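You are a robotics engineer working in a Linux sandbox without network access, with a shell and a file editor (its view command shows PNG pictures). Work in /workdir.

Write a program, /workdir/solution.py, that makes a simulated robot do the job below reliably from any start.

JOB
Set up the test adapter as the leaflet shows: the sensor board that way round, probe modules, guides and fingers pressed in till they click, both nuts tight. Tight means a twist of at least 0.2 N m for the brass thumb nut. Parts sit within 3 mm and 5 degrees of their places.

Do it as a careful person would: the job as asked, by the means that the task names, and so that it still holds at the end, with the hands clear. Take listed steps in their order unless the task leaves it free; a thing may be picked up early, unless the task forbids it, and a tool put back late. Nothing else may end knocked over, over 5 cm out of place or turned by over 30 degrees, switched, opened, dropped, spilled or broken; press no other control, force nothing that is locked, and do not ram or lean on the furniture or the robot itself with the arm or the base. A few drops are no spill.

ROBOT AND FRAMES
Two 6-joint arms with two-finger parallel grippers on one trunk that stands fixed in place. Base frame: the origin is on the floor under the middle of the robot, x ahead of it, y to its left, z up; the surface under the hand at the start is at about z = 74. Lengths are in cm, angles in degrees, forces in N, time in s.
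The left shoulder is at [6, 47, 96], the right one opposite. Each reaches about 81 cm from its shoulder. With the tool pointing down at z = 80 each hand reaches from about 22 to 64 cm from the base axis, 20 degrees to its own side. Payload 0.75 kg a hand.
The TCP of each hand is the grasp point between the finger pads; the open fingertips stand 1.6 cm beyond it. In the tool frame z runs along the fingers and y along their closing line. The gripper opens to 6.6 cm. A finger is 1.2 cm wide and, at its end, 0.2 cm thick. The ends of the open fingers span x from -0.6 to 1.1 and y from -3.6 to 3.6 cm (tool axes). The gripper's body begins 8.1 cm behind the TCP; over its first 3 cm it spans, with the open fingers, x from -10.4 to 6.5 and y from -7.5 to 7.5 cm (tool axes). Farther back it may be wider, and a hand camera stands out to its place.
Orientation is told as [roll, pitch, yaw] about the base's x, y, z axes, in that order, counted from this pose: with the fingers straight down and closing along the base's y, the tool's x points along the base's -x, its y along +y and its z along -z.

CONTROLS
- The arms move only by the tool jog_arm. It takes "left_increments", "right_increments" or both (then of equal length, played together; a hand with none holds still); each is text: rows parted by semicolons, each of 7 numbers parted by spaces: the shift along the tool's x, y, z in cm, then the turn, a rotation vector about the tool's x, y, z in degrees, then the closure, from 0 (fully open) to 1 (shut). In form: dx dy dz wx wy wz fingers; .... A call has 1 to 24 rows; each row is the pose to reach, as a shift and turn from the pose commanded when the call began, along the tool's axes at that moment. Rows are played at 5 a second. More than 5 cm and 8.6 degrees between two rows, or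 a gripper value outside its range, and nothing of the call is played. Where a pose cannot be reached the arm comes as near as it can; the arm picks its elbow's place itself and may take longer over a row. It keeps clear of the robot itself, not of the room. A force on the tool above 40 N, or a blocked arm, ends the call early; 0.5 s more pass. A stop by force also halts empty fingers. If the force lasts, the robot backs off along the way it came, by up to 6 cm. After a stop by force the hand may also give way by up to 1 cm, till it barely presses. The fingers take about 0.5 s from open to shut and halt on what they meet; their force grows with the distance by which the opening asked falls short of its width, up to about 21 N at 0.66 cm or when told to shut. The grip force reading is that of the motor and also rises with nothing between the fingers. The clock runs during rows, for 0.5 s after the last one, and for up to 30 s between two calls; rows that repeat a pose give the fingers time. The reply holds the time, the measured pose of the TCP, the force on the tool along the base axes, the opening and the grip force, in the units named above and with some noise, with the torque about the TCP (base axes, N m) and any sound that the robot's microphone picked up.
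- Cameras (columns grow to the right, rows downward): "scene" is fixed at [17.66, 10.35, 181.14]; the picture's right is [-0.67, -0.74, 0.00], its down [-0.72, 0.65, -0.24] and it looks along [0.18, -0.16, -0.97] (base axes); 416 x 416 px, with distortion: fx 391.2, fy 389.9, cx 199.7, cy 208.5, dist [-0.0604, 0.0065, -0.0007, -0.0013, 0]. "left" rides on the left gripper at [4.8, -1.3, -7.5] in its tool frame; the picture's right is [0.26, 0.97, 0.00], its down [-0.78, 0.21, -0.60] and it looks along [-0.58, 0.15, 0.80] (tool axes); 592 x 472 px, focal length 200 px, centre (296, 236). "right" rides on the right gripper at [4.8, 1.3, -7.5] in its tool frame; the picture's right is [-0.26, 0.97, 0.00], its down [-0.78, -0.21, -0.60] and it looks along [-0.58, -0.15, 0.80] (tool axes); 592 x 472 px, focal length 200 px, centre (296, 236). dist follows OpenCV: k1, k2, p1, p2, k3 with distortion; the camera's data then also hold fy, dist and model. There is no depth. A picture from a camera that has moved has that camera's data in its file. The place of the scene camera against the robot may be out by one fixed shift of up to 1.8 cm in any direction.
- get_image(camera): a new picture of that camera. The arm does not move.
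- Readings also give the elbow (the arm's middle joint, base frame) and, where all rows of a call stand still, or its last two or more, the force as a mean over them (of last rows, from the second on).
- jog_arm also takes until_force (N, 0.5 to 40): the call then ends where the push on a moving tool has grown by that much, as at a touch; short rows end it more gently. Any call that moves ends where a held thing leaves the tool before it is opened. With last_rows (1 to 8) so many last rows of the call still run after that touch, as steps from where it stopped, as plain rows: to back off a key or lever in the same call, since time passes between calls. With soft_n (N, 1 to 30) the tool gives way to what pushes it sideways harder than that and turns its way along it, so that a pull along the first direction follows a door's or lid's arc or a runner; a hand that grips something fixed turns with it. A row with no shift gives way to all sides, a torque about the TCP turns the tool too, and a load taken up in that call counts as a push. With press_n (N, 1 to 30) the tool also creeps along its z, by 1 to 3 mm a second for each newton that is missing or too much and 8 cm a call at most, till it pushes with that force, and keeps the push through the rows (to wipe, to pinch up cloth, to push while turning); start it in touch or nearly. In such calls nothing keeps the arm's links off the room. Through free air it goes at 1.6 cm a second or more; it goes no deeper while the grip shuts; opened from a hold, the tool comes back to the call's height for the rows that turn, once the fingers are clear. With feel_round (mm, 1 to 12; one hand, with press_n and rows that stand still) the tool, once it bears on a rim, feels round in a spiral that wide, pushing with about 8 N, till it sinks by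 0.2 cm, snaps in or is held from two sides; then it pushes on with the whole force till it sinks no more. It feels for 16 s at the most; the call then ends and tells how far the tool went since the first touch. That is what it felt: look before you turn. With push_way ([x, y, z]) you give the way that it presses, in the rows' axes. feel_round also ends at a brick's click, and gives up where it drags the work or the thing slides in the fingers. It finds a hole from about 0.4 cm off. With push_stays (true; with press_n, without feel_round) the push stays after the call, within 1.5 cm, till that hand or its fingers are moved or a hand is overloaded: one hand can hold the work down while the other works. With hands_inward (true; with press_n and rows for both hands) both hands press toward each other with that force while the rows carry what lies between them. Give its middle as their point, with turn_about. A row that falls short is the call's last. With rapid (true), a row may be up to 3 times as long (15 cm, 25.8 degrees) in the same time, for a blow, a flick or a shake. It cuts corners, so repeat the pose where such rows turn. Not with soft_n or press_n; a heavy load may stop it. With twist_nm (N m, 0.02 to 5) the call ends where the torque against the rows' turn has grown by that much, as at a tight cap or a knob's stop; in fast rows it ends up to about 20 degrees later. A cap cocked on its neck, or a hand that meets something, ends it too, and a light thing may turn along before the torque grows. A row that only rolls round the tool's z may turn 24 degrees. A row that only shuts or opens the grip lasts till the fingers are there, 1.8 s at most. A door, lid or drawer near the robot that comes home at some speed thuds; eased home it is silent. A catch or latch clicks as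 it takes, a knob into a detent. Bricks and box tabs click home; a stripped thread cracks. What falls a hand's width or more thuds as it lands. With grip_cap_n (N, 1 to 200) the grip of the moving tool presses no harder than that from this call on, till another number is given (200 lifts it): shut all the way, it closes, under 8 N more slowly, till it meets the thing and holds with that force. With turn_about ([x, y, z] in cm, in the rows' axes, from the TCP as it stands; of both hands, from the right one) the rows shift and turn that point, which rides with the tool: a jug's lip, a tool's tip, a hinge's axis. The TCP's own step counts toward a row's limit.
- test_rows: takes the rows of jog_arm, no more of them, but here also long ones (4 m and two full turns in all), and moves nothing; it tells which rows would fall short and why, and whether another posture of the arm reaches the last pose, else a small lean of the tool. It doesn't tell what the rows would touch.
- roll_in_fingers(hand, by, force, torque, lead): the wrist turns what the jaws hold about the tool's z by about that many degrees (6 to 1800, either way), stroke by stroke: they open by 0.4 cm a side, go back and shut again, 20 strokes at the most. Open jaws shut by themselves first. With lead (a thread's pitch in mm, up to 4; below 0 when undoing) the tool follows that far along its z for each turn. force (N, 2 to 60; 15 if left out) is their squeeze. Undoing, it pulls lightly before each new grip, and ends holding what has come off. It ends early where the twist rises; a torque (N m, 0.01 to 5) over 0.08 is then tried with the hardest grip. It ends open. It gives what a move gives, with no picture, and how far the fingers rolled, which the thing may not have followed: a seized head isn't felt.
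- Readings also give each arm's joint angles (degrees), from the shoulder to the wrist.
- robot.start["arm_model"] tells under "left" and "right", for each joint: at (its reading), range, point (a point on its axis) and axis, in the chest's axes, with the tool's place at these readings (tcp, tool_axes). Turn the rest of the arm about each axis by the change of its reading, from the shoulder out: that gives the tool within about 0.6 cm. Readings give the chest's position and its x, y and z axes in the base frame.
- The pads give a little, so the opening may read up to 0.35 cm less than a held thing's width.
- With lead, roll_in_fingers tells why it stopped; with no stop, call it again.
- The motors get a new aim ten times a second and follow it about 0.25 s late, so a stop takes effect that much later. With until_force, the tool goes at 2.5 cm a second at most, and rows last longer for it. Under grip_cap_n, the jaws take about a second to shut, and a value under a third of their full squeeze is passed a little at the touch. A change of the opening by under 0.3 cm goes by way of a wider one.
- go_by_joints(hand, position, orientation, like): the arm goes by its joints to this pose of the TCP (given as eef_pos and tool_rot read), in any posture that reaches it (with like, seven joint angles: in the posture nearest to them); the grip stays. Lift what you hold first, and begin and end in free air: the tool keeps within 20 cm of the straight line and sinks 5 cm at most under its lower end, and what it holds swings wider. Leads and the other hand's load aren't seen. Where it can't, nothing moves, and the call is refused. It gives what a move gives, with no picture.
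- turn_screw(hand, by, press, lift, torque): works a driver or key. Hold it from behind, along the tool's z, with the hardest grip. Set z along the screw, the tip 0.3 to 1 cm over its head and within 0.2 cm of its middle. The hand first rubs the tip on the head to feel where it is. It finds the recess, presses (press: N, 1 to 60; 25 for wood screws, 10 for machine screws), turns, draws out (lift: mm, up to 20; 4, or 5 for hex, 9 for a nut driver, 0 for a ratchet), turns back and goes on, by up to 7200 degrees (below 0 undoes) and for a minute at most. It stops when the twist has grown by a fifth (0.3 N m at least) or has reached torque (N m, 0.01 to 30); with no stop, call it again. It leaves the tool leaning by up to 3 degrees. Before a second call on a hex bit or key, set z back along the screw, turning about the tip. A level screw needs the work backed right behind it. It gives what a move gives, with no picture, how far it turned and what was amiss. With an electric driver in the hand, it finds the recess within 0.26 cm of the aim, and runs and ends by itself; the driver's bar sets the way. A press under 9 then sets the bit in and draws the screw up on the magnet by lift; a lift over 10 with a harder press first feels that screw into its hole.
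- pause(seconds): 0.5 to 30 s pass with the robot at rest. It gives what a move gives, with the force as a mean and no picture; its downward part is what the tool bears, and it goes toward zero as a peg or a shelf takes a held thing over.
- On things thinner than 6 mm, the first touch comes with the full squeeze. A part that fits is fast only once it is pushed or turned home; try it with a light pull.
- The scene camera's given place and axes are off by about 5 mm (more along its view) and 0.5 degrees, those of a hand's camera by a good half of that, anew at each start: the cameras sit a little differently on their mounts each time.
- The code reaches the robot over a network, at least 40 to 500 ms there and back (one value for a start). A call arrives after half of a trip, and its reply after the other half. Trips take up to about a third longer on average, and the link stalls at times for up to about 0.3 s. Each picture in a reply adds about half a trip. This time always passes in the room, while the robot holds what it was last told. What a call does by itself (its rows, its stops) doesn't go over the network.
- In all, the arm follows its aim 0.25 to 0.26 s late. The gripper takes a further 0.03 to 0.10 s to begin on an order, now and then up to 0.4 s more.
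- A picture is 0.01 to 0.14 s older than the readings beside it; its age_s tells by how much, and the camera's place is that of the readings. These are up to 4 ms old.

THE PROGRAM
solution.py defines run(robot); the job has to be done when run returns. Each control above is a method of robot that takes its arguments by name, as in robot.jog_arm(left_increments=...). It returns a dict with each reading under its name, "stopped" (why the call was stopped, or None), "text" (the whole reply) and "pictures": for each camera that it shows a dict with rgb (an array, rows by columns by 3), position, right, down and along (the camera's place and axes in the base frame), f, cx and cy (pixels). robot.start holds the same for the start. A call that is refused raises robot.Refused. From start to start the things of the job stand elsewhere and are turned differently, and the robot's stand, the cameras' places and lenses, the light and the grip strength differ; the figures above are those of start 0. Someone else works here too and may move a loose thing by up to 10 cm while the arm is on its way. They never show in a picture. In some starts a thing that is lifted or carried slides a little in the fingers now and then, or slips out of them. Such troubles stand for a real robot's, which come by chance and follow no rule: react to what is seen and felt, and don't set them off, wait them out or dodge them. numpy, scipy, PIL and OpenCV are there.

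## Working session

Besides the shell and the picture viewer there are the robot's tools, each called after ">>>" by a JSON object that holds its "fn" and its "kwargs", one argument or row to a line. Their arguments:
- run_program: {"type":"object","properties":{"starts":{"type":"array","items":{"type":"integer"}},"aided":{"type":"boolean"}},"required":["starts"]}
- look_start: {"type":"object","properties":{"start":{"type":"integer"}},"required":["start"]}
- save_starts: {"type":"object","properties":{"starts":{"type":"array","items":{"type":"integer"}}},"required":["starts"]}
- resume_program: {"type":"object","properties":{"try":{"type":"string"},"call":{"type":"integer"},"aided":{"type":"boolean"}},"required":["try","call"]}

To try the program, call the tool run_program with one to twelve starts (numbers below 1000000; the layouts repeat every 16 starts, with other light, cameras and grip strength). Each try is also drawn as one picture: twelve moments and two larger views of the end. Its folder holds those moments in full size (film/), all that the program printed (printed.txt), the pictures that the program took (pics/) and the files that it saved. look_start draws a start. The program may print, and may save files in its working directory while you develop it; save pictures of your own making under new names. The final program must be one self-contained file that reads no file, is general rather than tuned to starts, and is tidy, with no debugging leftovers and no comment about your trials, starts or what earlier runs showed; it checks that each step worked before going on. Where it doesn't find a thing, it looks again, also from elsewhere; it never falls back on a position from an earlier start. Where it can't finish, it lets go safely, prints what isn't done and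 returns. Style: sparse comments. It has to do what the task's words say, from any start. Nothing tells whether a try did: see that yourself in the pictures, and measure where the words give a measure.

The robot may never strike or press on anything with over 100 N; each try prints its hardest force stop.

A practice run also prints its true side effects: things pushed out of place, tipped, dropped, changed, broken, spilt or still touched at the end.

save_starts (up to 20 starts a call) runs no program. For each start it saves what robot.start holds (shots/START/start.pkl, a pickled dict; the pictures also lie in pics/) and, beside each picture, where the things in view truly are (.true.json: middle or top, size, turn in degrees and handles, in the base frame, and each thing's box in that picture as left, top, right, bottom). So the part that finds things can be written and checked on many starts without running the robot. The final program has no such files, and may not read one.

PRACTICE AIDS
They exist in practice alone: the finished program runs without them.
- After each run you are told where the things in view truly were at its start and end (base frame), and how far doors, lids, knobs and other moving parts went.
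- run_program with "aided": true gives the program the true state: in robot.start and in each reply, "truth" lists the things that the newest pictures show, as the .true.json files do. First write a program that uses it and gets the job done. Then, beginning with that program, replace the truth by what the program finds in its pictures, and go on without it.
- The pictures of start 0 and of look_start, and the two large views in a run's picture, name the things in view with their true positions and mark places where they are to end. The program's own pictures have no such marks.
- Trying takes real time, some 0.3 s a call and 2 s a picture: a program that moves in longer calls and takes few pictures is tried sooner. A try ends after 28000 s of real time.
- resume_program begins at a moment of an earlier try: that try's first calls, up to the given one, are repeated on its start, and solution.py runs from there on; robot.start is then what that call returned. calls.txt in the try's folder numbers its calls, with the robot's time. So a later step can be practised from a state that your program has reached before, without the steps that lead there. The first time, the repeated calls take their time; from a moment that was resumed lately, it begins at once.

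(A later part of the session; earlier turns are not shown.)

```bash
cd /workdir; cat src/e_plan.py
```

```text
# ------------------------------------------------------------ grips and room

PAD = np.array([0.5, 0.0, 1.3])
TIP_CORNERS = np.array([(-0.6, 0.0, 1.66), (1.1, 0.0, 1.66)])


def hull(points):
    return np.asarray(points), np.unique(ConvexHull(points).equations.round(5), axis=0)


FINGER = [hull(np.vstack([corners((-0.6, 1.1), (0, 0.22), (1.66,)), corners((-2.8, 2.5), (0.4, 2.95), (-4.3, -5.9))])),
          hull(SLIDE)]
BODY = [hull(corners(*span)) for span in (
    ((-2.3, 2.1), (-7.6, 7.6), (-9.9, -7.3)), ((2.0, 6.6), (0.1, 2.9), (-9.4, -6.8)),
    ((-4.0, 3.2), (-3.4, 3.4), (-23.0, -9.8)), ((-11.5, -4.0), (-2.5, 2.5), (-13.7, -9.3)))]


def skin(shape):
    """Points on the edges and faces of a shape's solids."""
    if not hasattr(shape, 'skin'):
        points = []
        for low, high in shape.boxes:
            for axis in range(3):
                for step in (0.2, 0.7):
                    spans = [np.linspace(a, b, int((b - a) / step) + 2) if (k == axis) == (step < 0.5) else (a, b)
                             for k, (a, b) in enumerate(zip(low, high))]
                    points.append(corners(*spans))
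        for x, y, z0, z1, r in shape.drums:
            turn = np.linspace(0, 2 * np.pi, int(r * 20) + 4)
            points += [np.c_[x + r * np.cos(turn), y + r * np.sin(turn), np.full(len(turn), z)]
                       for z in np.linspace(z0, z1, int((z1 - z0) / 0.35) + 2)]
        shape.skin = np.vstack(points)
    return shape.skin


def distance_to(shape, points):
    nearest = np.full(len(points), np.inf)
    for low, high in shape.boxes:
        nearest = np.minimum(nearest, np.maximum(low - points, points - high).max(1))
    for x, y, z0, z1, r in shape.drums:
        aside = np.hypot(points[:, 0] - x, points[:, 1] - y) - r
        nearest = np.minimum(nearest, np.max([aside, z0 - points[:, 2], points[:, 2] - z1], 0))
    return nearest


class Room:
    """The solids of some things and the table, to keep the hand clear of."""

    def __init__(self, placed):
        self.placed = placed
        self.points = np.vstack([np.zeros((1, 3))] + [apply(T, skin(shape)) for shape, T in placed])

    def clearance(self, side, T, width):
        """How far the fingers and the hand's body are from the nearest solid."""
        local = apply(inv(T), self.points)
        local = local[(np.abs(local[:, 1]) < 10) & (np.abs(local[:, 0] + 2.5) < 11.5) & (local[:, 2] < 4)]
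        near = local[(np.abs(local[:, 0]) < 4) & (local[:, 2] > -9)]
        near[:, 1] = np.abs(near[:, 1]) - width / 2
        back = local[local[:, 2] < -4] * [1, -1 if side == 'left' else 1, 1]
        fingers, body = (min([3.0] + [(points @ faces[:, :3].T + faces[:, 3]).max(1).min() for _, faces in hulls
                                      if len(points)]) for points, hulls in ((near, FINGER), (back, BODY)))
        tips = apply(T, np.vstack([on_finger(FINGER[0][0], width, sign) for sign in (-1, 1)]))
        for shape, pose in self.placed:
            if norm(pose[:2, 3] - T[:2, 3]) < 16:
                fingers = min(fingers, distance_to(shape, apply(inv(pose), tips)).min())
        mirrored = np.vstack([points for points, _ in BODY]) * [1, -1 if side == 'left' else 1, 1]
        return min(fingers, tips[:, 2].min() - TABLE), min(body, apply(T, mirrored)[:, 2].min() - TABLE)

    def distance(self, shape, T):
        """How far a shape at that pose is from the nearest solid."""
        near = self.points[np.abs(self.points - T[:3, 3]).max(1) < np.abs(skin(shape)).max() * 1.5 + 5]
        return min(5.0, distance_to(shape, apply(inv(T), near)).min()) if len(near) else 5.0


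class Grip:
    """A way to hold a thing: the tool's pose in the thing's frame, and the width between the pads.

    A canted grip leans across the fingers too, to reach farther; level is the same grip without that.
    In a rough grip the thing may turn any way.
    """

    def __init__(self, point, floor, heading, tilt, width, cost, back=0.0, cant=0):
        R = rot(rz(heading)[:, 0] * cant) @ leaning(heading, tilt)
        place = point - (R @ PAD + back * rz(heading)[:, 0])[:2]
        self.pose = frame(np.r_[place, floor - abs(cant) / 55 - (TIP_CORNERS @ R.T)[:, 2].min()], R)
        self.heading, self.tilt, self.width, self.cant = heading, tilt, width, cant
        self.cost, self.cornered, self.rough = cost + (tilt / 45) ** 4 + abs(cant) / 8, heading % 90 != 0, False
        self.level = Grip(point, floor, heading, tilt, width, cost, back) if cant else self


def grips(floor, heading, width, cost=0.0, point=(0.0, 0.0), back=0.0, tilts=range(15, 56, 4), cant=0):
    """Grips at all tilts; floor is the height of the fingers' lowest corner."""
    return [Grip(np.array(point), floor, heading, tilt, width, cost, back, cant) for tilt in tilts]


def rough_grips(shape, rest):
    points, found = apply(rest.pose, skin(shape)), []
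    for heading in range(0, 360, 12):
        width = 2 * np.abs(points @ rz(heading)[:, 1]).max()
        found += grips(0.15, heading, width, tilts=range(7, 64, 8)) if width < OPEN - 1 else []
    for grip in found:
        grip.pose, grip.rough = inv(rest.pose) @ grip.pose, True
    return found


def strain(arm, T):
    """How awkward a pose is for the arm; endless where it is out of reach."""
    if not 20 < norm(wrist_of(arm.side, T)) < 62.5:
        return np.inf
    q = arm.joints(T)
    margin = np.minimum(q - LIMITS[:, 0], LIMITS[:, 1] - q).min()
    if margin < 0:
        return np.inf
    return (max(0, 40 - q[2]) / 10) ** 2 + (max(0, 20 - abs(q[4])) / 10) ** 2 + max(0, 1 - margin / 5) \
        + (q[3] / 130) ** 2 + (q[5] / 170) ** 2


def tightness(fingers, body):
    if fingers < -0.1 or body < 0.3:
        return np.inf
    return 4 * max(0, 0.3 - fingers) + 15 * max(0, -fingers) + 2 * max(0, 1.2 - body) ** 2


def stance(arm, kind, pose, grip, room, spare, rise, bound=np.inf, pivot=0.0):
    """The cheapest tool pose for this grip on a thing at that pose, with its cost; the thing may pivot that much."""
    poses = [pose @ turn @ grip.pose for turn in kind.turns]
    best = bound, None
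    for cost, T in sorted(((strain(arm, T), T) for T in poses), key=lambda option: option[0]):
        if cost >= best[0]:
            break
        cost = max(cost, strain(arm, shifted(T, rise * UP)))
        cost += min(2.0, strain(arm, T @ frame(PAD, ry(pivot)) @ frame(-PAD))) if pivot else 0
        cost += tightness(*room.clearance(arm.side, T, grip.width + spare)) if cost < best[0] else 0
        best = (cost, T) if cost < best[0] else best
    return best if best[1] is not None else (np.inf, None)


# --------------------------------------------------------- kinds and their seats

class Rest:
    """A way for a thing to lie; pose leads from a level frame on its support to the thing's own."""

    def __init__(self, pose, spots, grips, span, steady=True):
        self.pose, self.spots, self.grips, self.span, self.steady = pose, spots, grips, span, steady


class Kind:
    """A sort of part: its shape, the turns that leave it the same, and the ways it can lie, upright first."""

    def __init__(self, name, shape, spots, grips=(), turns=(0, 180), steady=True):
        self.name, self.shape, self.turns = name, shape, [frame(turn=rz(angle)) for angle in turns]
        self.round, self.foot = len(turns) > 2, -skin(shape)[:, 2].min()
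        span = 0 if self.round else 360 // len(turns)
        self.rests = [Rest(frame(self.foot * UP), [(colour, points + self.foot * UP, weight)
                                                   for colour, points, weight in spots], grips, span, steady)]

    def fallen(self, colour, size, turns, details=None):
        """Adds the ways in which a small part of that body size may lie after a fall; details colour its other solids."""
        self.paint = list(zip((colour,) + (details or 2 * (colour,)), solids(self.shape)))
        for turn in turns:
            middle = turn @ (0, 0, size[2] / 2)
            pose = frame(np.r_[-middle[:2], -(skin(self.shape) @ turn.T)[:, 2].min()], turn)
            extent, height = np.abs(turn @ size), middle[2] + pose[2, 3]
            inverted, own = turn[2, 2] < -0.5, []
            for heading in (0, 90, 180, 270):
                endwise = abs(rz(heading)[:, 1] @ turn[:, 2]) > 0.5
                width = np.ptp(skin(self.shape)[:, 2]) if endwise else np.abs(rz(heading)[:, 1]) @ extent
                if not (endwise and self.round):
                    own += grips(max(0.12, height - 0.8), heading, width, 2.0 * endwise,
                                 tilts=range(-15, 35, 12) if endwise else range(-50, 56, 7))
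            for grip in own:
                grip.pose = inv(pose) @ grip.pose
            self.rests.append(Rest(pose, blob(colour, extent[:2], height), own,
                                   0 if inverted and self.round else 180 if inverted else 360, not inverted))
        return self


class Thing:
    """A part on the table; astray tells that it isn't where pose says, and fumbles how often it got away from a grip."""

    def __init__(self, kind, pose, holder=None):
        self.kind, self.pose, self.holder, self.rest = kind, pose, holder, kind.rests[0]
        self.astray, self.done, self.fumbles = False, False, 0


def blob(colour, size, z):
    """The coloured spots of a small part."""
    around = rim((0, 0), np.add(size, 1.7), z)
    return [(colour, patch((0, 0), np.multiply(size, 0.85), z), 2.0), (colour, around, -1.0), ('mat', around, 0.5)]


def slab(colour, size, z, inner=None):
    """The coloured spots of a large part."""
    inner = patch((0, 0), size, z, (3, 10)) if inner is None else inner
    return [(colour, inner, 2.0), ('mat', rim((0, 0), np.add(size, 2.2), z / 2, 24), 1.0)]


ROUND = range(-180, 180, 12)
ON_SIDE, ON_END, INVERTED = rx(90), ry(90), rx(180)
POCKETS = corners((-2.9, 2.9), (7.2, 2.4, -2.4, -7.2), (1.2,))
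STANDS = corners((0,), (4.5, 0, -4.5), (4.2,))

LEAFLET = Kind('leaflet', leaflet_shape(), [
    ('white', patch((2.5, 0), (3, 40), 0, (3, 16)), 2.0), ('mat', patch((-1.2, 0), (0, 40), 0, (1, 16)), 1.5),
    ('mat', corners((1.0,), (-24, -23, 23, 24), (0,)), 0.7)], turns=(0,))
BASE = Kind('base', base_shape(), [('grey', patch((0, 0), (9, 23), 0, (4, 10)), 2.0),
                                   ('mat', rim((0, 0), np.array([11.5, 25.5]), -1, 24), 1.5)])
TRAY = Kind('tray', tray_shape(), slab('black', (10, 18), 1.2, np.vstack([
    patch((0, 0), (0, 18), 1.2, (1, 8)), patch((0, 0), (10, 14.4), 1.2, (4, 3))])))
STAND = Kind('finger stand', block_shape(), slab('black', (5.8, 12.8), 4.0, corners((-1.8, 1.8), range(-5, 6, 2), (3.6,)))
             + [('black', STANDS + 1.3 * UP, -0.4)])
CARRIER = Kind('carrier', carrier_shape(), slab('white', (5.6, 21.6), PLATE, np.vstack([
    corners((-1.9, 0, 1.9), (-10, -8.3, -6.6, 6.6, 8.3, 10), (PLATE,)), corners((-2.2, 2.2), range(-4, 5, 2), (PLATE,))]))
    + [('white', patch((0, 0), (0, 10), 0.4, (1, 5)), -0.7)],
    grips(0.1, 0, 5.04, point=(0, 8.28)) + grips(0.1, 0, 5.04, point=(0, -8.28)))
BOARD = Kind('sensor board', board_shape(), [
    ('green', corners((-1.5, 0, 1.5), (-3.7, -2.5, 2.3, 3.8, 5.3), (0.16,)), 2.0),
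    ('green', rim((0, 0), np.array([6.2, 14]), 0), -1.0), ('white', patch((0, 0), (2, 2.6), 1.5, (2, 2)), 0.5),
    ('blue', patch((0, -5.4), (3, 0), 1, (3, 1)), 1.0)],
    sum((grips(0.4, heading + half, width, cost) for half in (0, 180)
         for heading, width, cost in ((0, 3.0, 0), (90, 2.4, 0), (38.6, 3.84, 0.5), (-38.6, 3.84, 0.5))), []), (0,))
BAR = Kind('bar', bridge_shape(), slab('brown', (3.6, 21.6), BRIDGE),
           sum((grips(0.1, 90, 3.6, 0.3 * s, (0, -s)) for s in (0, 2, 3, 4, 6)), [])
           + sum((grips(0.1, 90, 3.7, tilts=range(-15, 46, 10), cant=cant) for cant in (0, -7, 7, -13, 13, -19, 19)), []))
MODULE_GRIPS = grips(1.6, 0, 0.6, back=-0.1) + grips(1.6, 90, 1.6, 2.5, back=-0.2) \
    + grips(1.6, 64, 1.7, 1.5, back=-0.2) + grips(1.6, -64, 1.7, 1.5, back=-0.2)
RED, BLUE, YELLOW = (Kind(colour + ' probe module', module_shape(), blob(colour, (2.6, 1.5), 0.7), MODULE_GRIPS)
                     .fallen(colour, (2.6, 1.5, 1.4), (ON_SIDE, ON_END, INVERTED), ('black', None))
                     for colour in ('red', 'blue', 'yellow'))
GUIDE = Kind('guide', guide_shape(), blob('black', (3.2, 1.2), 0.7), grips(0.15, 0, 1.2) + grips(0.2, 90, 3.2)
             + grips(0.15, 69.6, 3.39, 0.5) + grips(0.15, -69.6, 3.39, 0.5)).fallen('black', (3.2, 1.2, 1.2), (ON_SIDE, ON_END))
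SHORT_SLEEVE = Kind('short sleeve', sleeve_shape(SHORT), blob('black', (1.7, 1.7), 0.9), grips(0.4, 0, 1.76),
                    ROUND).fallen('black', (1.76, 1.76, SHORT), (ON_SIDE,))
TALL_SLEEVE = Kind('tall sleeve', sleeve_shape(TALL), [
    ('grey', rim((0, 0), np.full(2, 1.1), TALL, 8), 2.0), ('grey', rim((0, 0), np.full(2, 3.4), TALL), -1.0),
    ('mat', rim((0, 0), np.full(2, 4.4), 1.5), 0.5)], grips(1.3, 0, 1.76), ROUND).fallen('grey', (1.76, 1.76, TALL), (ON_SIDE,))
NUT = Kind('nut', nut_shape(), blob('yellow', (2.3, 2.3), 0.9), grips(0.3, 0, 2.5), ROUND) \
    .fallen('yellow', (2.5, 2.5, 1.4), (ON_SIDE, INVERTED))
WHITE_PIN, ORANGE_PIN = (Kind(name + ' finger', pin_shape(length), blob(colour, (1.5, 1.5), 0.9), grips(0.25, 0, 1.6), ROUND, False)
                         .fallen(colour, (1.6, 1.6, 1.4), (ON_SIDE, INVERTED))
                         for name, colour, length in (('white', 'grey', 3.8), ('orange', 'orange', 2.4)))


class Seat:
    """A part's place on the base plate.

    The part may first touch at entry above it, is led down by reach from there, and is in its hole once it
    has sunk by depth. The fingers need room down to release above the seat. Host is the part that has the
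    hole. The hand aims by beyond past the hole's middle, and still pushes with keep while the fingers open.
    """

    def __init__(self, kind, y, z, way, entry, reach, depth, release=0.0, host=None, beyond=0.0, keep=3.5):
        self.kind, self.pose, self.way, self.host = kind, frame((0, y, z)), way, host
        self.entry, self.reach, self.depth, self.release = entry, reach, depth, release
        self.beyond, self.keep, self.thing, self.filled, self.strokes = beyond, keep, None, False, []


def leaflet_steps():
    deck, top = SHORT + PLATE, SHORT + PLATE + TALL + BRIDGE
    return [
        [Seat(kind, (2.5 - k) * 1.9, 0, 'click', 0.7, 0.1, 0.22, beyond=0.13, keep=-1.5)
         for k, kind in enumerate((RED, BLUE, YELLOW, YELLOW, RED, BLUE))],
        [Seat(SHORT_SLEEVE, y, 0, 'slip_on', STUD_TOP, 0.6, 0.35, 0.1) for y in (-STUD, STUD)],
        [Seat(CARRIER, 0, SHORT, 'span', STUD_TOP - SHORT, 0.5, 0.3, 0.3)],
        [Seat(GUIDE, y, deck, 'click', 0.6, 0.1, 0.22, host=CARRIER) for y in (-6.83, 6.83)],
        [Seat(BOARD, 0, deck, 'slip_on', 1.15, 0.6, 0.35, host=CARRIER)],
        [Seat(TALL_SLEEVE, y, deck, 'slip_on', STUD_TOP - deck, 0.6, 0.35, 0.1) for y in (-STUD, STUD)],
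        [Seat(BAR, 0, top - BRIDGE, 'span', STUD_TOP - top + BRIDGE, 0.5, 0.3, 0.3)],
        [Seat(NUT, y, top, 'slip_on', STUD_TOP - top, 0.6, 0.3, 0.8) for y in (-STUD, STUD)],
        [Seat(kind, y, top, 'click', kind.foot, 0.6, 0.4, host=BAR)
         for kind, y in ((WHITE_PIN, 4.2), (ORANGE_PIN, 0), (WHITE_PIN, -4.2))]]
```

```bash
cd /workdir; cat src/f_bench.py
```

```text
# ---------------------------------------------------------- finding the parts

WORK_AREA = ((53.0, -5.0), (28.0, 52.0))
ASIDE = frame((24, -56, 100), leaning(-25, 5))
BASE_VIEWS = (((-6.5, -10, 16), 30, 15), ((-4.5, -4, 14), 0, 35), ((-1.5, -12, 12), 80, 30))
SWEEP = ((48, -11), (48, 6), (50, -30), (66, -36), (50, 26), (34, -22), (34, -2), (34, 20), (64, 22), (45, -48))
TOPS = {TRAY: 1.2, STAND: 4.2, BASE: 0.0, CARRIER: PLATE, BOARD: 0.16, BAR: BRIDGE}
ALONE = [('mat', rim((0, 0), np.full(2, 4.0), 1.0), 4.0)]
GROUND = dict.fromkeys((CARRIER, BOARD, BAR), TABLE + 1.2)


def colour_match(view, thing, pose):
    """How well the picture shows a thing's own colour at that pose."""
    colour, points, _ = thing.rest.spots[0]
    points = apply(pose @ inv(thing.rest.pose), points)
    points = points[view.sees(view.project(points))]
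    return tint(view, colour, points[None])[0] if len(points) else 0.0


class Bench:
    """Keeps track of the things on the table, looks for them, and leads the hands clear of them."""

    def __init__(self, robot):
        self.robot, self.things, self.heard, self.misses = robot, [], [], []
        self.arms = [Arm(robot, side, self.heard) for side in ('left', 'right')]
        self.hold = self.active = self.rig = self.scene = None
        self.scene_shift = np.zeros(3)

    def every(self, kind):
        return [thing for thing in self.things if thing.kind is kind]

    def placed(self, *skip):
        skip += (self.hold.thing,) if self.hold else ()
        return [(thing.kind.shape, thing.pose) for thing in self.things
                if thing not in skip and not thing.astray and not (thing.holder and thing.holder.astray)]

    def in_view(self, *skip):
        return self.placed(*skip) + ([(self.hold.thing.kind.shape, self.hold.place)] if self.hold else [])

    def go(self, arm, T):
        """Travels to T at the lowest height that keeps the hand and its load clear."""
        if self.active not in (None, arm):
            self.go(self.active, sided(self.active.side, ASIDE))
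        self.active = arm
        if arm.lost:
            arm.regain()
        room, hold = Room(self.placed()), self.hold
        parts = [TIP_CORNERS] + ([apply(hold.pose, skin(hold.thing.kind.shape)[::5])] if hold else [])
        hang = max(pose[2, 3] - apply(pose, np.vstack(parts))[:, 2].min() for pose in (arm.pose, T))

        def leeway(q):
            pose = forward(arm.side, q + arm.errors[:6])
            fingers, body = room.clearance(arm.side, pose, arm.width)
            return min(fingers, body - 0.3, room.distance(hold.thing.kind.shape, pose @ hold.pose) if hold else 1.0)

        wanted = min(1.0, leeway(arm.q) - 0.1, leeway(arm.joints(T)) - 0.1)
        close = norm(gap(arm.pose, T)[:2]) < 3 and norm(gap(arm.pose, T)[3:]) < 20
        best = -np.inf, None
        for floor in (0.0, 81.0, 83.5, 86.0, 89.0, 94.0)[not close:]:
            path = arm.way(T, floor + hang)
            least = min(leeway((a + b) / 2) for a, b in zip(path, path[1:]))
            least = min([least] + [leeway(q) for q in path])
            best = (least, path) if least > best[0] + 0.1 else best
            if least >= wanted:
                break
        dbg('go', arm.side, T[:3, 3], 'floor', floor, 'least %.2f wanted %.2f' % (best[0], wanted), len(path))
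        if best[0] < min(wanted, 0.0) - 0.2:
            raise Halt('the %s hand has no free way' % arm.side)
        arm.follow(best[1])

    def widen(self, arm, width):
        """Sets the empty fingers to that width, higher up if something is in their way."""
        room = Room(self.placed())
        clear = [room.clearance(arm.side, arm.pose, w)[0] for w in np.linspace(arm.width, width, 8)]
        if min(clear) < min(0.25, clear[0] - 0.05):
            dbg('  widen higher', min(clear), clear[0])
            self.go(arm, shifted(arm.pose, max(88 - arm.pose[2, 3], 2) * UP))
        arm.fingers(width, 1)

    def overview(self):
        """A scene picture with both arms out of the way."""
        if self.active:
            self.go(self.active, sided(self.active.side, ASIDE))
        self.active = None
        self.scene = View(self.robot.get_image(camera='scene')['pictures']['scene'])
        self.scene.pose = shifted(self.scene.pose, self.scene_shift)
        return self.scene

    def vantage(self, place, height=21.0):
        """Takes a hand camera over that place on the table; returns the arm, or None if it is out of reach."""
        for arm in sorted(self.arms, key=lambda a: norm(sided(a.side, frame(SHOULDER))[:2, 3] - place) - 8 * (a is self.active)):
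            way = unit(np.r_[place - sided(arm.side, frame(SHOULDER))[:2, 3], 0])
            for tilt in (5, 12, 19, 26, 33):
                R = leaning(np.degrees(np.arctan2(way[1], way[0])), tilt)
                eye = np.r_[place, TABLE + height] - way * height * np.tan(np.radians(tilt + 17))
                T = frame(eye - R @ arm.nominal[:3, 3], R)
                if strain(arm, T) < 2.5 and min(Room(self.placed()).clearance(arm.side, T, OPEN)) > 1.5:
                    self.widen(arm, OPEN)
                    self.go(arm, T)
                    return arm
        return None

    def outlooks(self, places):
        for place in places:
            arm = self.vantage(np.array(place, float))
            if arm:
                yield arm, arm.look(), (place, (14, 14))

    def supports(self, kind, area):
        """The levels on which a thing may lie in that area: height, part of the area, and what carries it."""
        levels = [(z, area, None) for z in {TABLE, GROUND.get(kind, TABLE)}]
        for thing in self.things:
            if thing.kind in TOPS and not thing.astray and kind not in (TRAY, STAND):
                outline = apply(thing.pose, skin(thing.kind.shape))[:, :2]
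                low = np.maximum(outline.min(0), np.subtract(*area))
                high = np.minimum(outline.max(0), np.add(*area))
                if (high > low).all():
                    levels.append((thing.pose[2, 3] + TOPS[thing.kind], ((low + high) / 2, (high - low) / 2), thing))
        return levels

    def room_for(self, view, kind, pose, support):
        """Whether a thing could lie like that: on its support, in sight, and clear of the known things."""
        others, middle = self.placed(), apply(pose, skin(kind.shape).mean(0, keepdims=True))
        under = np.c_[middle[:, :2], apply(pose, skin(kind.shape))[:, 2].min()]
        if support and distance_to(support.kind.shape, apply(inv(support.pose), under))[0] > 0.3:
            return False
        return Room(others).distance(kind.shape, pose) > -0.35 and not any(
            norm(apply(T, skin(shape).mean(0)) - middle) < 1.25
            or shape.hides(apply(inv(T), view.pose[:3, 3]), apply(inv(T), middle), 0)[0] for shape, T in others)

    def proposals(self, view, kind, area, rests, levels):
        """Where the colours fit a thing of that kind, best first: score, rest, pose and support."""
        found = []
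        for rest in rests:
            yaws = np.arange(0, max(rest.span, 1), 6 if np.ptp(skin(kind.shape)) > 10 else 15)
            for z, part, support in levels:
                found += [(score, rest, level @ rest.pose, support) for score, level in hunt(view, rest.spots, part, z, yaws, 5)
                          if score > 0.55 and self.room_for(view, kind, level @ rest.pose, support)]
        return sorted(found, key=lambda option: -option[0])

    def postures(self, view, kind, proposals):
        """Proposals for a small thing that may have fallen: at each coloured blob, the ways to lie that match its outline."""
        eye, middle, blobs, found = view.pose[:3, 3], kind.paint[0][1].mean(0), [], []
        for score, seen, pose, support in proposals:
            ray, floor, tried = apply(pose, middle) - eye, (pose @ inv(seen.pose))[2, 3], []
            if len(blobs) > 4 or any(on is support and norm(np.cross(unit(other), ray)) < 1.5 for other, on in blobs):
                continue
            blobs.append((ray, support))
            for rest in kind.rests:
                for yaw in range(0, max(rest.span, 1), 15):
                    T = frame(floor * UP, rz(yaw)) @ rest.pose
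                    at = apply(T, middle)
                    match, T = cover(view, kind.paint, shifted(T, eye + ray * (at[2] - eye[2]) / ray[2] - at), 0.9)
                    tried.append((score + 0.6 * (match - 0.55), rest, T, support))
            tried.sort(key=lambda option: -option[0])
            firsts = [next(option for option in tried if option[1] is rest) for rest in kind.rests]
            found += [option for k, option in enumerate(tried) if (k < 3 or any(option is first for first in firsts))
                      and self.room_for(view, kind, option[2], support)]
        return sorted(found, key=lambda option: -option[0])

    def fit(self, arm, view, shape, pose, rest, own, others):
        """Fits a shape that lies near that pose; own is the doubt about it in its level frame."""
        cov = self.rig.doubt(arm, pose) + np.linalg.inv(carried(spread(own), rest.pose))
        return locate(view, shape, pose, np.linalg.inv(cov), others)

    def spot(self, arm, view, kind, area, rests, levels):
        """The thing of that kind that colours and edges bear out best in a hand camera's view: merit, rest and pose."""
        best, found = (0.0, None, None), self.proposals(view, kind, area, rests, levels)
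        for score, rest, pose, _ in self.postures(view, kind, found)[:10] if len(rests) > 1 else found[:7]:
            turn = 0.01 if not rest.span else 3 if kind in TOPS else 9
            fit = self.fit(arm, view, kind.shape, pose, rest, (0.35, 0.35, 0.05, 0.5, 0.5, turn), self.placed())
            merit = score + fit.share - 0.15 * sum(r is rest and norm(gap(T, pose)[:2]) < 1.2 for r, T in self.misses)
            dbg('  cand', kind.name, kind.rests.index(rest), pose[:3, 3], 'yaw %.0f score %.2f share %.2f n %d' % (yaw_of(pose @ inv(rest.pose)), score, fit.share, fit.count))
            if fit.share > 0.35 and fit.count > 5 and merit > best[0]:
                best = merit, rest, fit.pose
        dbg('  spot %.2f' % best[0], best[1] and (kind.rests.index(best[1]), apply(best[2], skin(kind.shape).mean(0))), snap('spot', view, [(kind.shape, best[2])] if best[1] else []), truth(self.robot, kind))
        return best

    def seek(self, arm, view, kind, area, rests, levels):
        """Looks for a thing in that view, and closer if in doubt; returns a margin (over 0 if sure), its rest and pose."""
        (merit, rest, pose), least = self.spot(arm, view, kind, area, rests, levels), 1.6
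        if 1.15 < merit and (merit < least or len(rests) > 1):
            arm = self.vantage(pose[:2, 3], 24.0 if kind in TOPS else 17.0)
            if arm:
                area, least = (pose[:2, 3], (2.5, 2.5)), 1.48
                merit, rest, pose = self.spot(arm, arm.look(), kind, area, rests, [(z, area, on) for z, _, on in levels])
        return merit - least, rest, pose

    def shift(self, thing, pose):
        """Moves a thing in the record, with what it holds."""
        for other in self.things:
            if other.holder is thing:
                other.pose = pose @ inv(thing.pose) @ other.pose
        thing.pose = pose

    def find(self, thing):
        """Looks for a thing that has gone astray: near its last place first, then all over the table."""
        kind, last = thing.kind, thing.pose[:2, 3]
        around = [last + step for step in ((0, 0), (-9, 0), (0, -10), (0, 10), (7, 0))]
        distinct = kind not in TOPS and kind.rests[0].spots[0][0] in HUES
        best = -0.3 * distinct, None, None
        for places in (around, sorted(SWEEP, key=lambda place: norm(place - last))):
            for arm, view, area in self.outlooks(places):
                best = max(best, self.seek(arm, view, kind, area, kind.rests, self.supports(kind, area)), key=lambda f: f[0])
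                if best[0] > 0:
                    break
            margin, rest, pose = best
            if rest:
                thing.rest, thing.astray, thing.fumbles = rest, False, thing.fumbles + 2 * (margin <= 0)
                return self.shift(thing, min((pose @ turn for turn in kind.turns[:1 if kind.round else 2]),
                                             key=lambda T: norm(between(thing.pose, T)[3:])))
        raise Halt('the %s is nowhere to be seen' % kind.name)

    def sight(self, arm, thing):
        """Measures a thing, with its holder, from close by; marks it as astray if it isn't there."""
        view, main = arm.look(), thing.holder or thing
        shape, kids = Shape().add(main.kind.shape), [other for other in self.things if other.holder is main]
        for kid in kids:
            shape.add(kid.kind.shape, apply(inv(main.pose), kid.pose[:3, 3]))
        tip, turn = (0.12 if main.rest is main.kind.rests[0] else 2.0), (2.0 if main.kind in TOPS else 6.0)
        fit = self.fit(arm, view, shape, main.pose, main.rest,
                       (0.6, 0.6, 0.04, tip, tip, turn if main.rest.span else 0.01), self.placed(main, *kids))
        match = colour_match(view, thing, fit.pose @ inv(main.pose) @ thing.pose)
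        dbg('sight', thing.kind.name, 'share %.2f n %d tint %.2f' % (fit.share, fit.count, match), between(main.pose, fit.pose), snap('sight', view, [(shape, fit.pose)]))
        if fit.share < (0.42 if main.kind in TOPS else 0.5) or (match < 0.2 and not kids):
            main.astray = True
            self.misses.append((main.rest, main.pose))
            raise Halt('the %s is not where it was' % main.kind.name)
        self.shift(main, fit.pose)
        if match < 0.2:
            thing.astray, thing.holder = True, None
            raise Halt('the %s is not in its holder' % thing.kind.name)

    def calibrate(self, base):
        self.rig = Rig(self.arms, base)
        for arm in self.arms:
            known, good = self.rig.learn_mount(arm, self.robot.start['pictures'][arm.side]), 0
            for place, heading, tilt in BASE_VIEWS * 2:
                T = sided(arm.side, frame(place, leaning(heading, tilt)))
                self.go(arm, shifted(T, self.rig.base()[:3, 3]))
                picture = self.robot.get_image(camera=arm.side)['pictures'][arm.side]
                known = known or self.rig.learn_mount(arm, picture)
                good += self.rig.learn_base(arm, arm.view_of(picture), BASE.shape) is not None
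                dbg('calib', arm.side, known, good, arm.errors, self.rig.state[24:])
                if good == len(BASE_VIEWS):
                    break
            if good < 2:
                raise Halt('the %s camera cannot make out the base plate' % arm.side)
        self.scene_shift = (self.rig.base()[:3, 3] - base[:3, 3]) * [1, 1, 0]
        self.scene.pose = shifted(self.scene.pose, self.scene_shift)

    def add(self, kind, pose):
        thing = Thing(kind, pose if kind.round or len(kind.turns) < 2 or abs(yaw_of(pose)) < 90 else pose @ kind.turns[1])
        self.things.append(thing)
        dbg('found', kind.name, pose[:3, 3], '%.1f' % yaw_of(thing.pose))
        return thing

    def fill(self, view, holder, places, kinds, height):
        """Shares the kinds out among a holder's places by the colours seen there."""
        spots = apply(holder.pose, places[:, None] + patch((0, 0), (1.0, 1.0), height))
        match = np.array([tint(view, kind.rests[0].spots[0][0], spots) for kind in kinds])
        for k, i in zip(*linear_sum_assignment(-match)):
            self.things.append(Thing(kinds[k], holder.pose @ frame(places[i]), holder))
        dbg('fill', [(kinds[k].name[:3], i, '%.2f' % match[k, i]) for k, i in zip(*linear_sum_assignment(-match))])

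    def survey(self):
        """Finds the base plate, calibrates the arms on it, and finds every part."""
        for arm in self.arms:
            self.go(arm, sided(arm.side, ASIDE))
        for _ in range(3):
            found = self.proposals(self.overview(), BASE, WORK_AREA, BASE.rests, [(TABLE, WORK_AREA, None)])
            if found and found[0][0] > 0.9:
                break
        if not found:
            raise Halt('the base plate is nowhere to be seen')
        base = self.add(BASE, found[0][2])
        self.calibrate(base.pose)
        base.pose = self.rig.base()
        behind = base.pose[:2, 3] + (14, 0), (8, 25)
        for score, pose in hunt(self.scene, LEAFLET.rests[0].spots, behind, TABLE, np.arange(-30, 31, 4)):
            if score > 0.7:
                self.add(LEAFLET, pose)
        missing, hints = [TRAY, STAND, CARRIER, BOARD, BAR, NUT, NUT], []
        for kind in list(missing):
            found = self.proposals(self.scene, kind, WORK_AREA, kind.rests[:1], [(GROUND.get(kind, TABLE), WORK_AREA, None)])
            dbg('scene', kind.name, ['%.2f' % f[0] for f in found])
            if found and found[0][0] > 0.8:
                self.stock(self.scene, self.add(kind, found[0][2]))
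                missing.remove(kind)
            elif found:
                hints.append(found[0][2][:2, 3])
        for kind in (SHORT_SLEEVE, TALL_SLEEVE):
            missing += 2 * [kind]
            hints += [pose[:2, 3] for _, pose in hunt(self.scene, kind.rests[0].spots + ALONE, WORK_AREA, TABLE, [0], 2)]
        dbg(snap('scene', self.scene, self.placed()), hints)
        for arm, view, area in self.outlooks(
                place for place in hints + list(SWEEP) + list(np.add(SWEEP, (4, 7)))
                if min(norm(thing.pose[:2, 3] - place) for thing in self.things) > 1.5):
            kinds = list(dict.fromkeys(missing))
            while kinds:
                searches = {kind: (arm, view, kind, area, kind.rests[:1], [(GROUND.get(kind, TABLE), area, None)]) for kind in kinds}
                merits = {kind: self.spot(*search)[0] for kind, search in searches.items()}
                best = max(merits, key=merits.get)
                margin, _, pose = self.seek(*searches[best])
                if margin > 0:
                    self.stock(view, self.add(best, pose))
                    missing.remove(best)
                kinds = [kind for kind in kinds if merits[kind] > 1.15 and kind in missing and (margin > 0 or kind is not best)]
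            if not missing:
                return
        raise Halt('not found: ' + ', '.join(kind.name for kind in missing))

    def stock(self, view, thing):
        if thing.kind is TRAY:
            self.fill(view, thing, POCKETS, 2 * [RED, BLUE, YELLOW, GUIDE], 0.9)
        if thing.kind is STAND:
            self.fill(view, thing, STANDS, [WHITE_PIN, WHITE_PIN, ORANGE_PIN], 1.2)
```

```bash
cd /workdir; cat src/g_hands.py
```

```text
# ------------------------------------------------------- picking and carrying

class Hold:
    """A planned or made grip on a thing; pose is the thing's in the tool's frame, and goal where it is to go.

    With a rest, the goal is a place on the table on the way; without, it is the seat in the base plate's frame.
    """

    def __init__(self, arm, thing, grip, source, goal, rest=None):
        self.arm, self.thing, self.grip, self.source, self.goal, self.rest = arm, thing, grip, source, goal, rest
        self.pose, self.anchor, self.turned, self.tries, self.rough = inv(grip.pose), None, 0.0, 0, grip.rough

    @property
    def place(self):
        return self.arm.pose @ self.pose

    def tool(self, T):
        return T @ inv(self.pose)


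class Hands(Bench):
    """Chooses grips, picks things up and puts them down."""

    def stances(self, thing, pose, grips, spare, rise, pivot=0.0):
        """For each arm and grip that suit the thing at that pose: the cost, the tool's pose and no rest."""
        room = Room(self.placed(thing) + [(thing.kind.shape, pose)])
        found = {(arm, grip): stance(arm, thing.kind, pose, grip, room, spare, rise, pivot=pivot)
                 for arm in self.arms for grip in grips}
        return {key: (cost + key[1].cost, T, None) for key, (cost, T) in found.items() if T is not None}

    def cheapest(self, thing, pose, ends, bound=np.inf):
        """Of the grips that suit the end of a move, the best for the thing at that pose too: its cost and the move."""
        room, best = Room(self.placed(thing) + [(thing.kind.shape, pose)]), (bound, None)
        for (arm, grip), (cost, there, rest) in sorted(ends.items(), key=lambda item: item[1][0]):
            if cost < best[0]:
                more, here = stance(arm, thing.kind, pose, grip, room, 1.2, 4, best[0] - cost)
                if here is not None:
                    best = cost + more, Hold(arm, thing, grip, here, there @ inv(grip.level.pose), rest)
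        return best if best[1] else (np.inf, None)

    def free_places(self, thing, rest):
        """Poses on the bare mat, well clear of the other things."""
        room, poses = Room(self.placed(thing)), []
        outline = apply(rest.pose, skin(thing.kind.shape)[::7]) * [1, 1, 0]
        outline = np.vstack([outline + step for step in corners((-1.5, 1.5), (-1.5, 1.5), (0,))])
        for place in corners(np.arange(29, 52, 4.4), np.arange(-30, 31, 5), (TABLE,)):
            for yaw in range(0, max(rest.span, 1), 30):
                level = frame(place, rz(yaw))
                if apply(level, outline)[:, 0].min() > 23 and tint(self.scene, 'mat', apply(level, outline)[None])[0] > 0.9 \
                        and room.distance(thing.kind.shape, level @ rest.pose) > 3.5:
                    poses.append(level @ rest.pose)
        return poses

    def relay(self, thing, onward, bounds):
        """Ends of moves on the table, for the arms and grips in bounds, from which the onward moves can be made.

        onward holds the ends of these for each way to lie; an end has to cost less than its bound.
        """
        ends, bounds, base = {}, dict(bounds), self.rig.base()
        for rest in [rest for rest in onward if rest.steady and onward[rest] and bounds]:
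            for pose in self.free_places(thing, rest):
                more = 0.02 * (norm(gap(pose, thing.pose)[:2]) + norm(gap(pose, base)[:2]))
                more += self.cheapest(thing, pose, onward[rest], max(bounds.values()) - more)[0]
                room = Room(self.placed(thing) + [(thing.kind.shape, pose)])
                for (arm, grip), bound in bounds.items():
                    if more + grip.cost < bound:
                        cost, T = stance(arm, thing.kind, pose, grip.level, room, 1.2, 4, bound - more - grip.cost)
                        if T is not None:
                            ends[arm, grip] = more + grip.cost + cost, T, rest
                            bounds[arm, grip] = ends[arm, grip][0] - 0.1
            if ends:
                break
        return ends

    def salvage(self, thing):
        """A move by any grip, for a thing that lies awkwardly; it has no goal yet."""
        found = self.stances(thing, thing.pose, rough_grips(thing.kind.shape, thing.rest), 0.6, 4)
        if not found:
            raise Halt('no grip gets at the %s' % thing.kind.name)
        (arm, grip), (_, T, _) = min(found.items(), key=lambda item: item[1][0] + 0.3 * item[0][1].width)
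        dbg('salvage', arm.side, grip.heading, grip.tilt, grip.width)
        return Hold(arm, thing, grip, T, None, thing.rest)

    def plan(self, thing, seat):
        """The next move of a thing: to its seat, or else to a place on the table from which it can go on."""
        if thing.fumbles > 1 and thing.holder is None and thing.kind not in TOPS:
            return self.salvage(thing)
        base, rests = self.rig.base(), thing.kind.rests
        goal = base @ shifted(seat.pose, seat.release * UP)

        def at_seat(rest):
            return self.stances(thing, goal, [grip for grip in rest.grips if not grip.cant], 0.3,
                                seat.entry + 2 - seat.release, 5.0 * (seat.way == 'click'))

        cost, hold = self.cheapest(thing, thing.pose, at_seat(thing.rest))
        dbg('plan', thing.kind.name, 'direct %.2f' % cost, hold and (hold.arm.side, hold.grip.heading, hold.grip.tilt))
        if hold:
            hold.goal = shifted(inv(base) @ hold.goal, -seat.release * UP)
        if cost < 4.3:
            return hold
        bound, onward = np.clip(cost - 2.5, 4.3, 25), {rest: at_seat(rest) for rest in rests}
        if not any(onward.values()):
            raise Halt('no hand gets to the seat of the %s' % thing.kind.name)
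        starts = {key: bound - start[0] + key[1].cost
                  for key, start in self.stances(thing, thing.pose, thing.rest.grips, 1.2, 4).items()}
        hold = self.cheapest(thing, thing.pose, self.relay(thing, onward, starts))[1] or hold
        for rest in [rest for rest in [thing.rest] + rests[1:2] if rest.steady and starts]:
            if hold is None:
                ends = self.relay(thing, onward, {(arm, grip): 16 for arm in self.arms for grip in rest.grips})
                hold = self.cheapest(thing, thing.pose, self.relay(thing, {rest: ends}, starts))[1]
        if hold is None:
            return self.salvage(thing)
        dbg(hold.rest and say('  staged', rests.index(hold.rest), hold.arm.side, hold.grip.heading, hold.grip.tilt, hold.grip.cant, hold.goal[:3, 3], '%.0f' % yaw_of(hold.goal @ inv(hold.rest.pose))))
        return hold

    def opening(self, arm, T, widths, margin):
        """The widest of these openings at which the fingers have room."""
        room, widths = Room(self.placed()), np.minimum(widths, OPEN)
        clear = np.array([room.clearance(arm.side, T, width)[0] for width in widths])
        return widths[clear >= min(margin, clear[0] - 0.03)].max()

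    def pick(self, hold, lift):
        arm, thing, grip = hold.arm, hold.thing, hold.grip
        own, T = inv(thing.pose) @ hold.source, hold.source
        width = self.opening(arm, T, grip.width + np.array([1.2, 1.7, 2.2]) - 0.6 * grip.rough, 0.4)
        thing.fumbles += 1
        self.widen(arm, width)
        for _ in range(2):
            self.go(arm, shifted(T, 4 * UP))
            if not grip.rough:
                self.sight(arm, thing)
            T, before = thing.pose @ own, T
            if norm(gap(before, T)[:2]) < 0.9:
                break
        if strain(arm, T) == np.inf or min(Room(self.placed()).clearance(arm.side, T, width - 0.2)) < -0.25:
            raise Halt('the %s needs another grip' % thing.kind.name)
        arm.slide(arm.hover(T, PAD, 1.8, 0.16))
        arm.fingers(0, 4)
        dbg('grip', '%.2f of %.2f' % (arm.width, grip.width), gap(T, arm.pose))
        if grip.rough and arm.width > 0.3:
            grip.width = arm.width + 0.2
        if not -0.38 < arm.width - grip.width < 0.25:
            thing.astray = arm.width < 0.5 or thing.holder is None
            self.misses.append((thing.rest, thing.pose))
            arm.fingers(width)
            raise Halt('the grip on the %s went wrong' % thing.kind.name)
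        hold.pose = shifted(inv(grip.pose), (apply(inv(arm.pose) @ T, PAD) - PAD) * [1, 0, 1])
        self.hold, thing.holder, thing.fumbles = hold, None, 0
        arm.move(shifted(arm.pose, lift * UP), 1.5)
        if self.inspect(arm.look()) < (0.25 if thing.kind in TOPS or thing.kind is GUIDE else 0.42):
            hold.rough, hold.goal, hold.rest = True, None, thing.rest

    def inspect(self, view):
        """Measures how the thing sits between the pads, where it can slide and pivot; returns how well that was seen."""
        hold, pad = self.hold, frame(PAD)
        if hold.arm.width < hold.grip.width - 0.9:
            raise Halt('the %s has left the fingers' % hold.thing.kind.name)
        if hold.rough:
            return 1.0
        own = hold.grip.pose @ pad
        step = between(pad, hold.pose @ own) * [1, 0, 1, 0, 1, 0]
        step[:3] = step[:3] if hold.anchor is None else hold.anchor
        prior = nudge(pad, step) @ inv(own)

        def measure(slide, pivot, twist=0.25):
            cov = np.linalg.inv(carried(spread(slide, 0.03, slide, twist, pivot, twist), inv(pad) @ prior))
            cov[4:, 4:] += np.diag([(hold.grip.cant / 2) ** 2, 4.0 * hold.grip.cornered])
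            return locate(view, hold.thing.kind.shape, hold.arm.pose @ prior, np.linalg.inv(cov), self.placed())

        fit = first = measure(*((0.14, 1.5) if hold.anchor is None else (0.06, 4.0)))
        for play in ((0.4, 10.0), (0.25, 15.0, 6.0), (0.5, 30.0)):
            other = measure(*play)
            fit = other if other.share > fit.share + 0.1 and other.count > fit.count else fit
            if fit.share > 0.62:
                break
        hold.pose = inv(hold.arm.pose) @ fit.pose
        step = between(pad, hold.pose @ own)
        hold.turned = norm(step[3:])
        if fit is not first or hold.anchor is None:
            hold.anchor = step[:3] * [1, 0, 1]
        dbg('  held %.2f %.2f n %d' % (first.share, fit.share, fit.count), step, hold.arm.width, snap('held', view, [(hold.thing.kind.shape, fit.pose)]))
        return fit.share

    def let_go(self, pose):
        """Opens the fingers as far as there is room and draws the hand back; the thing is then at that pose."""
        hold, arm = self.hold, self.hold.arm
        width = self.opening(arm, arm.pose, hold.grip.width + np.array([0.5, 0.8, 1.1, 1.4]), 0.15)
        arm.fingers(width)
        dbg('  release %.2f %.2f' % (width, arm.width))
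        if arm.width > width + 0.15:
            arm.fingers(arm.width + 0.4)
        hold.thing.pose, hold.thing.rest, self.hold = pose, hold.rest or hold.thing.kind.rests[0], None
        away = shifted(arm.pose, 2 * UP - 2 * arm.pose[:3, 2])
        try:
            arm.move(away, 1.5)
        except Halt:  # the robot may halt as the fingers lose touch with the thing
            arm.move(away, 1.5)

    def put_down(self):
        """Sets the held thing on the table: level, or as it hangs if it has turned too far in the fingers."""
        hold, arm = self.hold, self.hold.arm

        def on_table():
            planned, T = hold.goal @ hold.grip.level.pose, hold.tool(hold.goal)
            if hold.grip.cant or strain(arm, T) > strain(arm, planned) + 3 or norm(gap(planned, T)[3:]) > 15:
                T = planned
            lowest = apply(T, np.vstack([TIP_CORNERS, apply(hold.pose, skin(hold.thing.kind.shape))]))[:, 2].min()
            return shifted(T, (TABLE - lowest) * UP)

        self.go(arm, shifted(on_table(), 2.5 * UP))
        self.inspect(arm.look())
        arm.slide(arm.hover(on_table(), PAD, 0.8, 0.4) + 0.12)
        dbg('put', gap(arm.pose, on_table()), arm.reply[arm.side + '_ft_force'])
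        askew = norm(gap(hold.goal, hold.place)[3:5]) > 20 + abs(hold.grip.cant)
        hold.thing.astray = askew or hold.rough or not hold.rest.steady
        self.let_go(shifted(hold.goal, (hold.place - hold.goal)[:3, 3] * [1, 1, 0]))

    def set_aside(self):
        """Puts the held thing on the table, where the hand can get at it again with ease."""
        hold, room = self.hold, Room(self.placed())
        handy, kind = sided(hold.arm.side, frame((38, -14, TABLE))), hold.thing.kind
        for rest in [hold.rest] if hold.rough else sorted(kind.rests, key=lambda rest: not rest.steady):
            for pose in sorted(self.free_places(hold.thing, rest), key=lambda T: norm(gap(T, handy)[:2])):
                T = stance(hold.arm, kind, pose, hold.grip.level, room, 1.2, 4, 2.5, 10.0)[1]
                if T is not None:
                    hold.goal, hold.rest = T @ inv(hold.grip.level.pose), rest
                    return self.put_down()
        raise Halt('there is no room for the %s' % kind.name)

    def recover(self):
        """Brings the hand into free air after a mishap and notes whether it still holds anything."""
        arm, hold = self.active, self.hold
        if arm is None:
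            return
        arm.take(self.robot.pause(seconds=1.0))
        if hold and arm.width < hold.grip.width - 0.9:
            hold.thing.pose, hold.thing.astray, self.hold = hold.place, True, None
        if hold is None and arm.closure == 1 and arm.width > 0.4:
            arm.fingers(arm.width + 1)
        on_stud = self.hold and norm(hold.place[:2, 3] - self.rig.base()[:2, 3]) < 11
        rise = self.rig.base()[2, 3] + STUD_TOP + hold.thing.kind.foot + 1.2 - hold.place[2, 3] if on_stud else 0
        arm.move(shifted(arm.pose, np.clip(max(rise, 83 - arm.pose[2, 3]), 1.5, 11) * UP), 1.2)
        if self.hold:
            self.inspect(arm.look())
```

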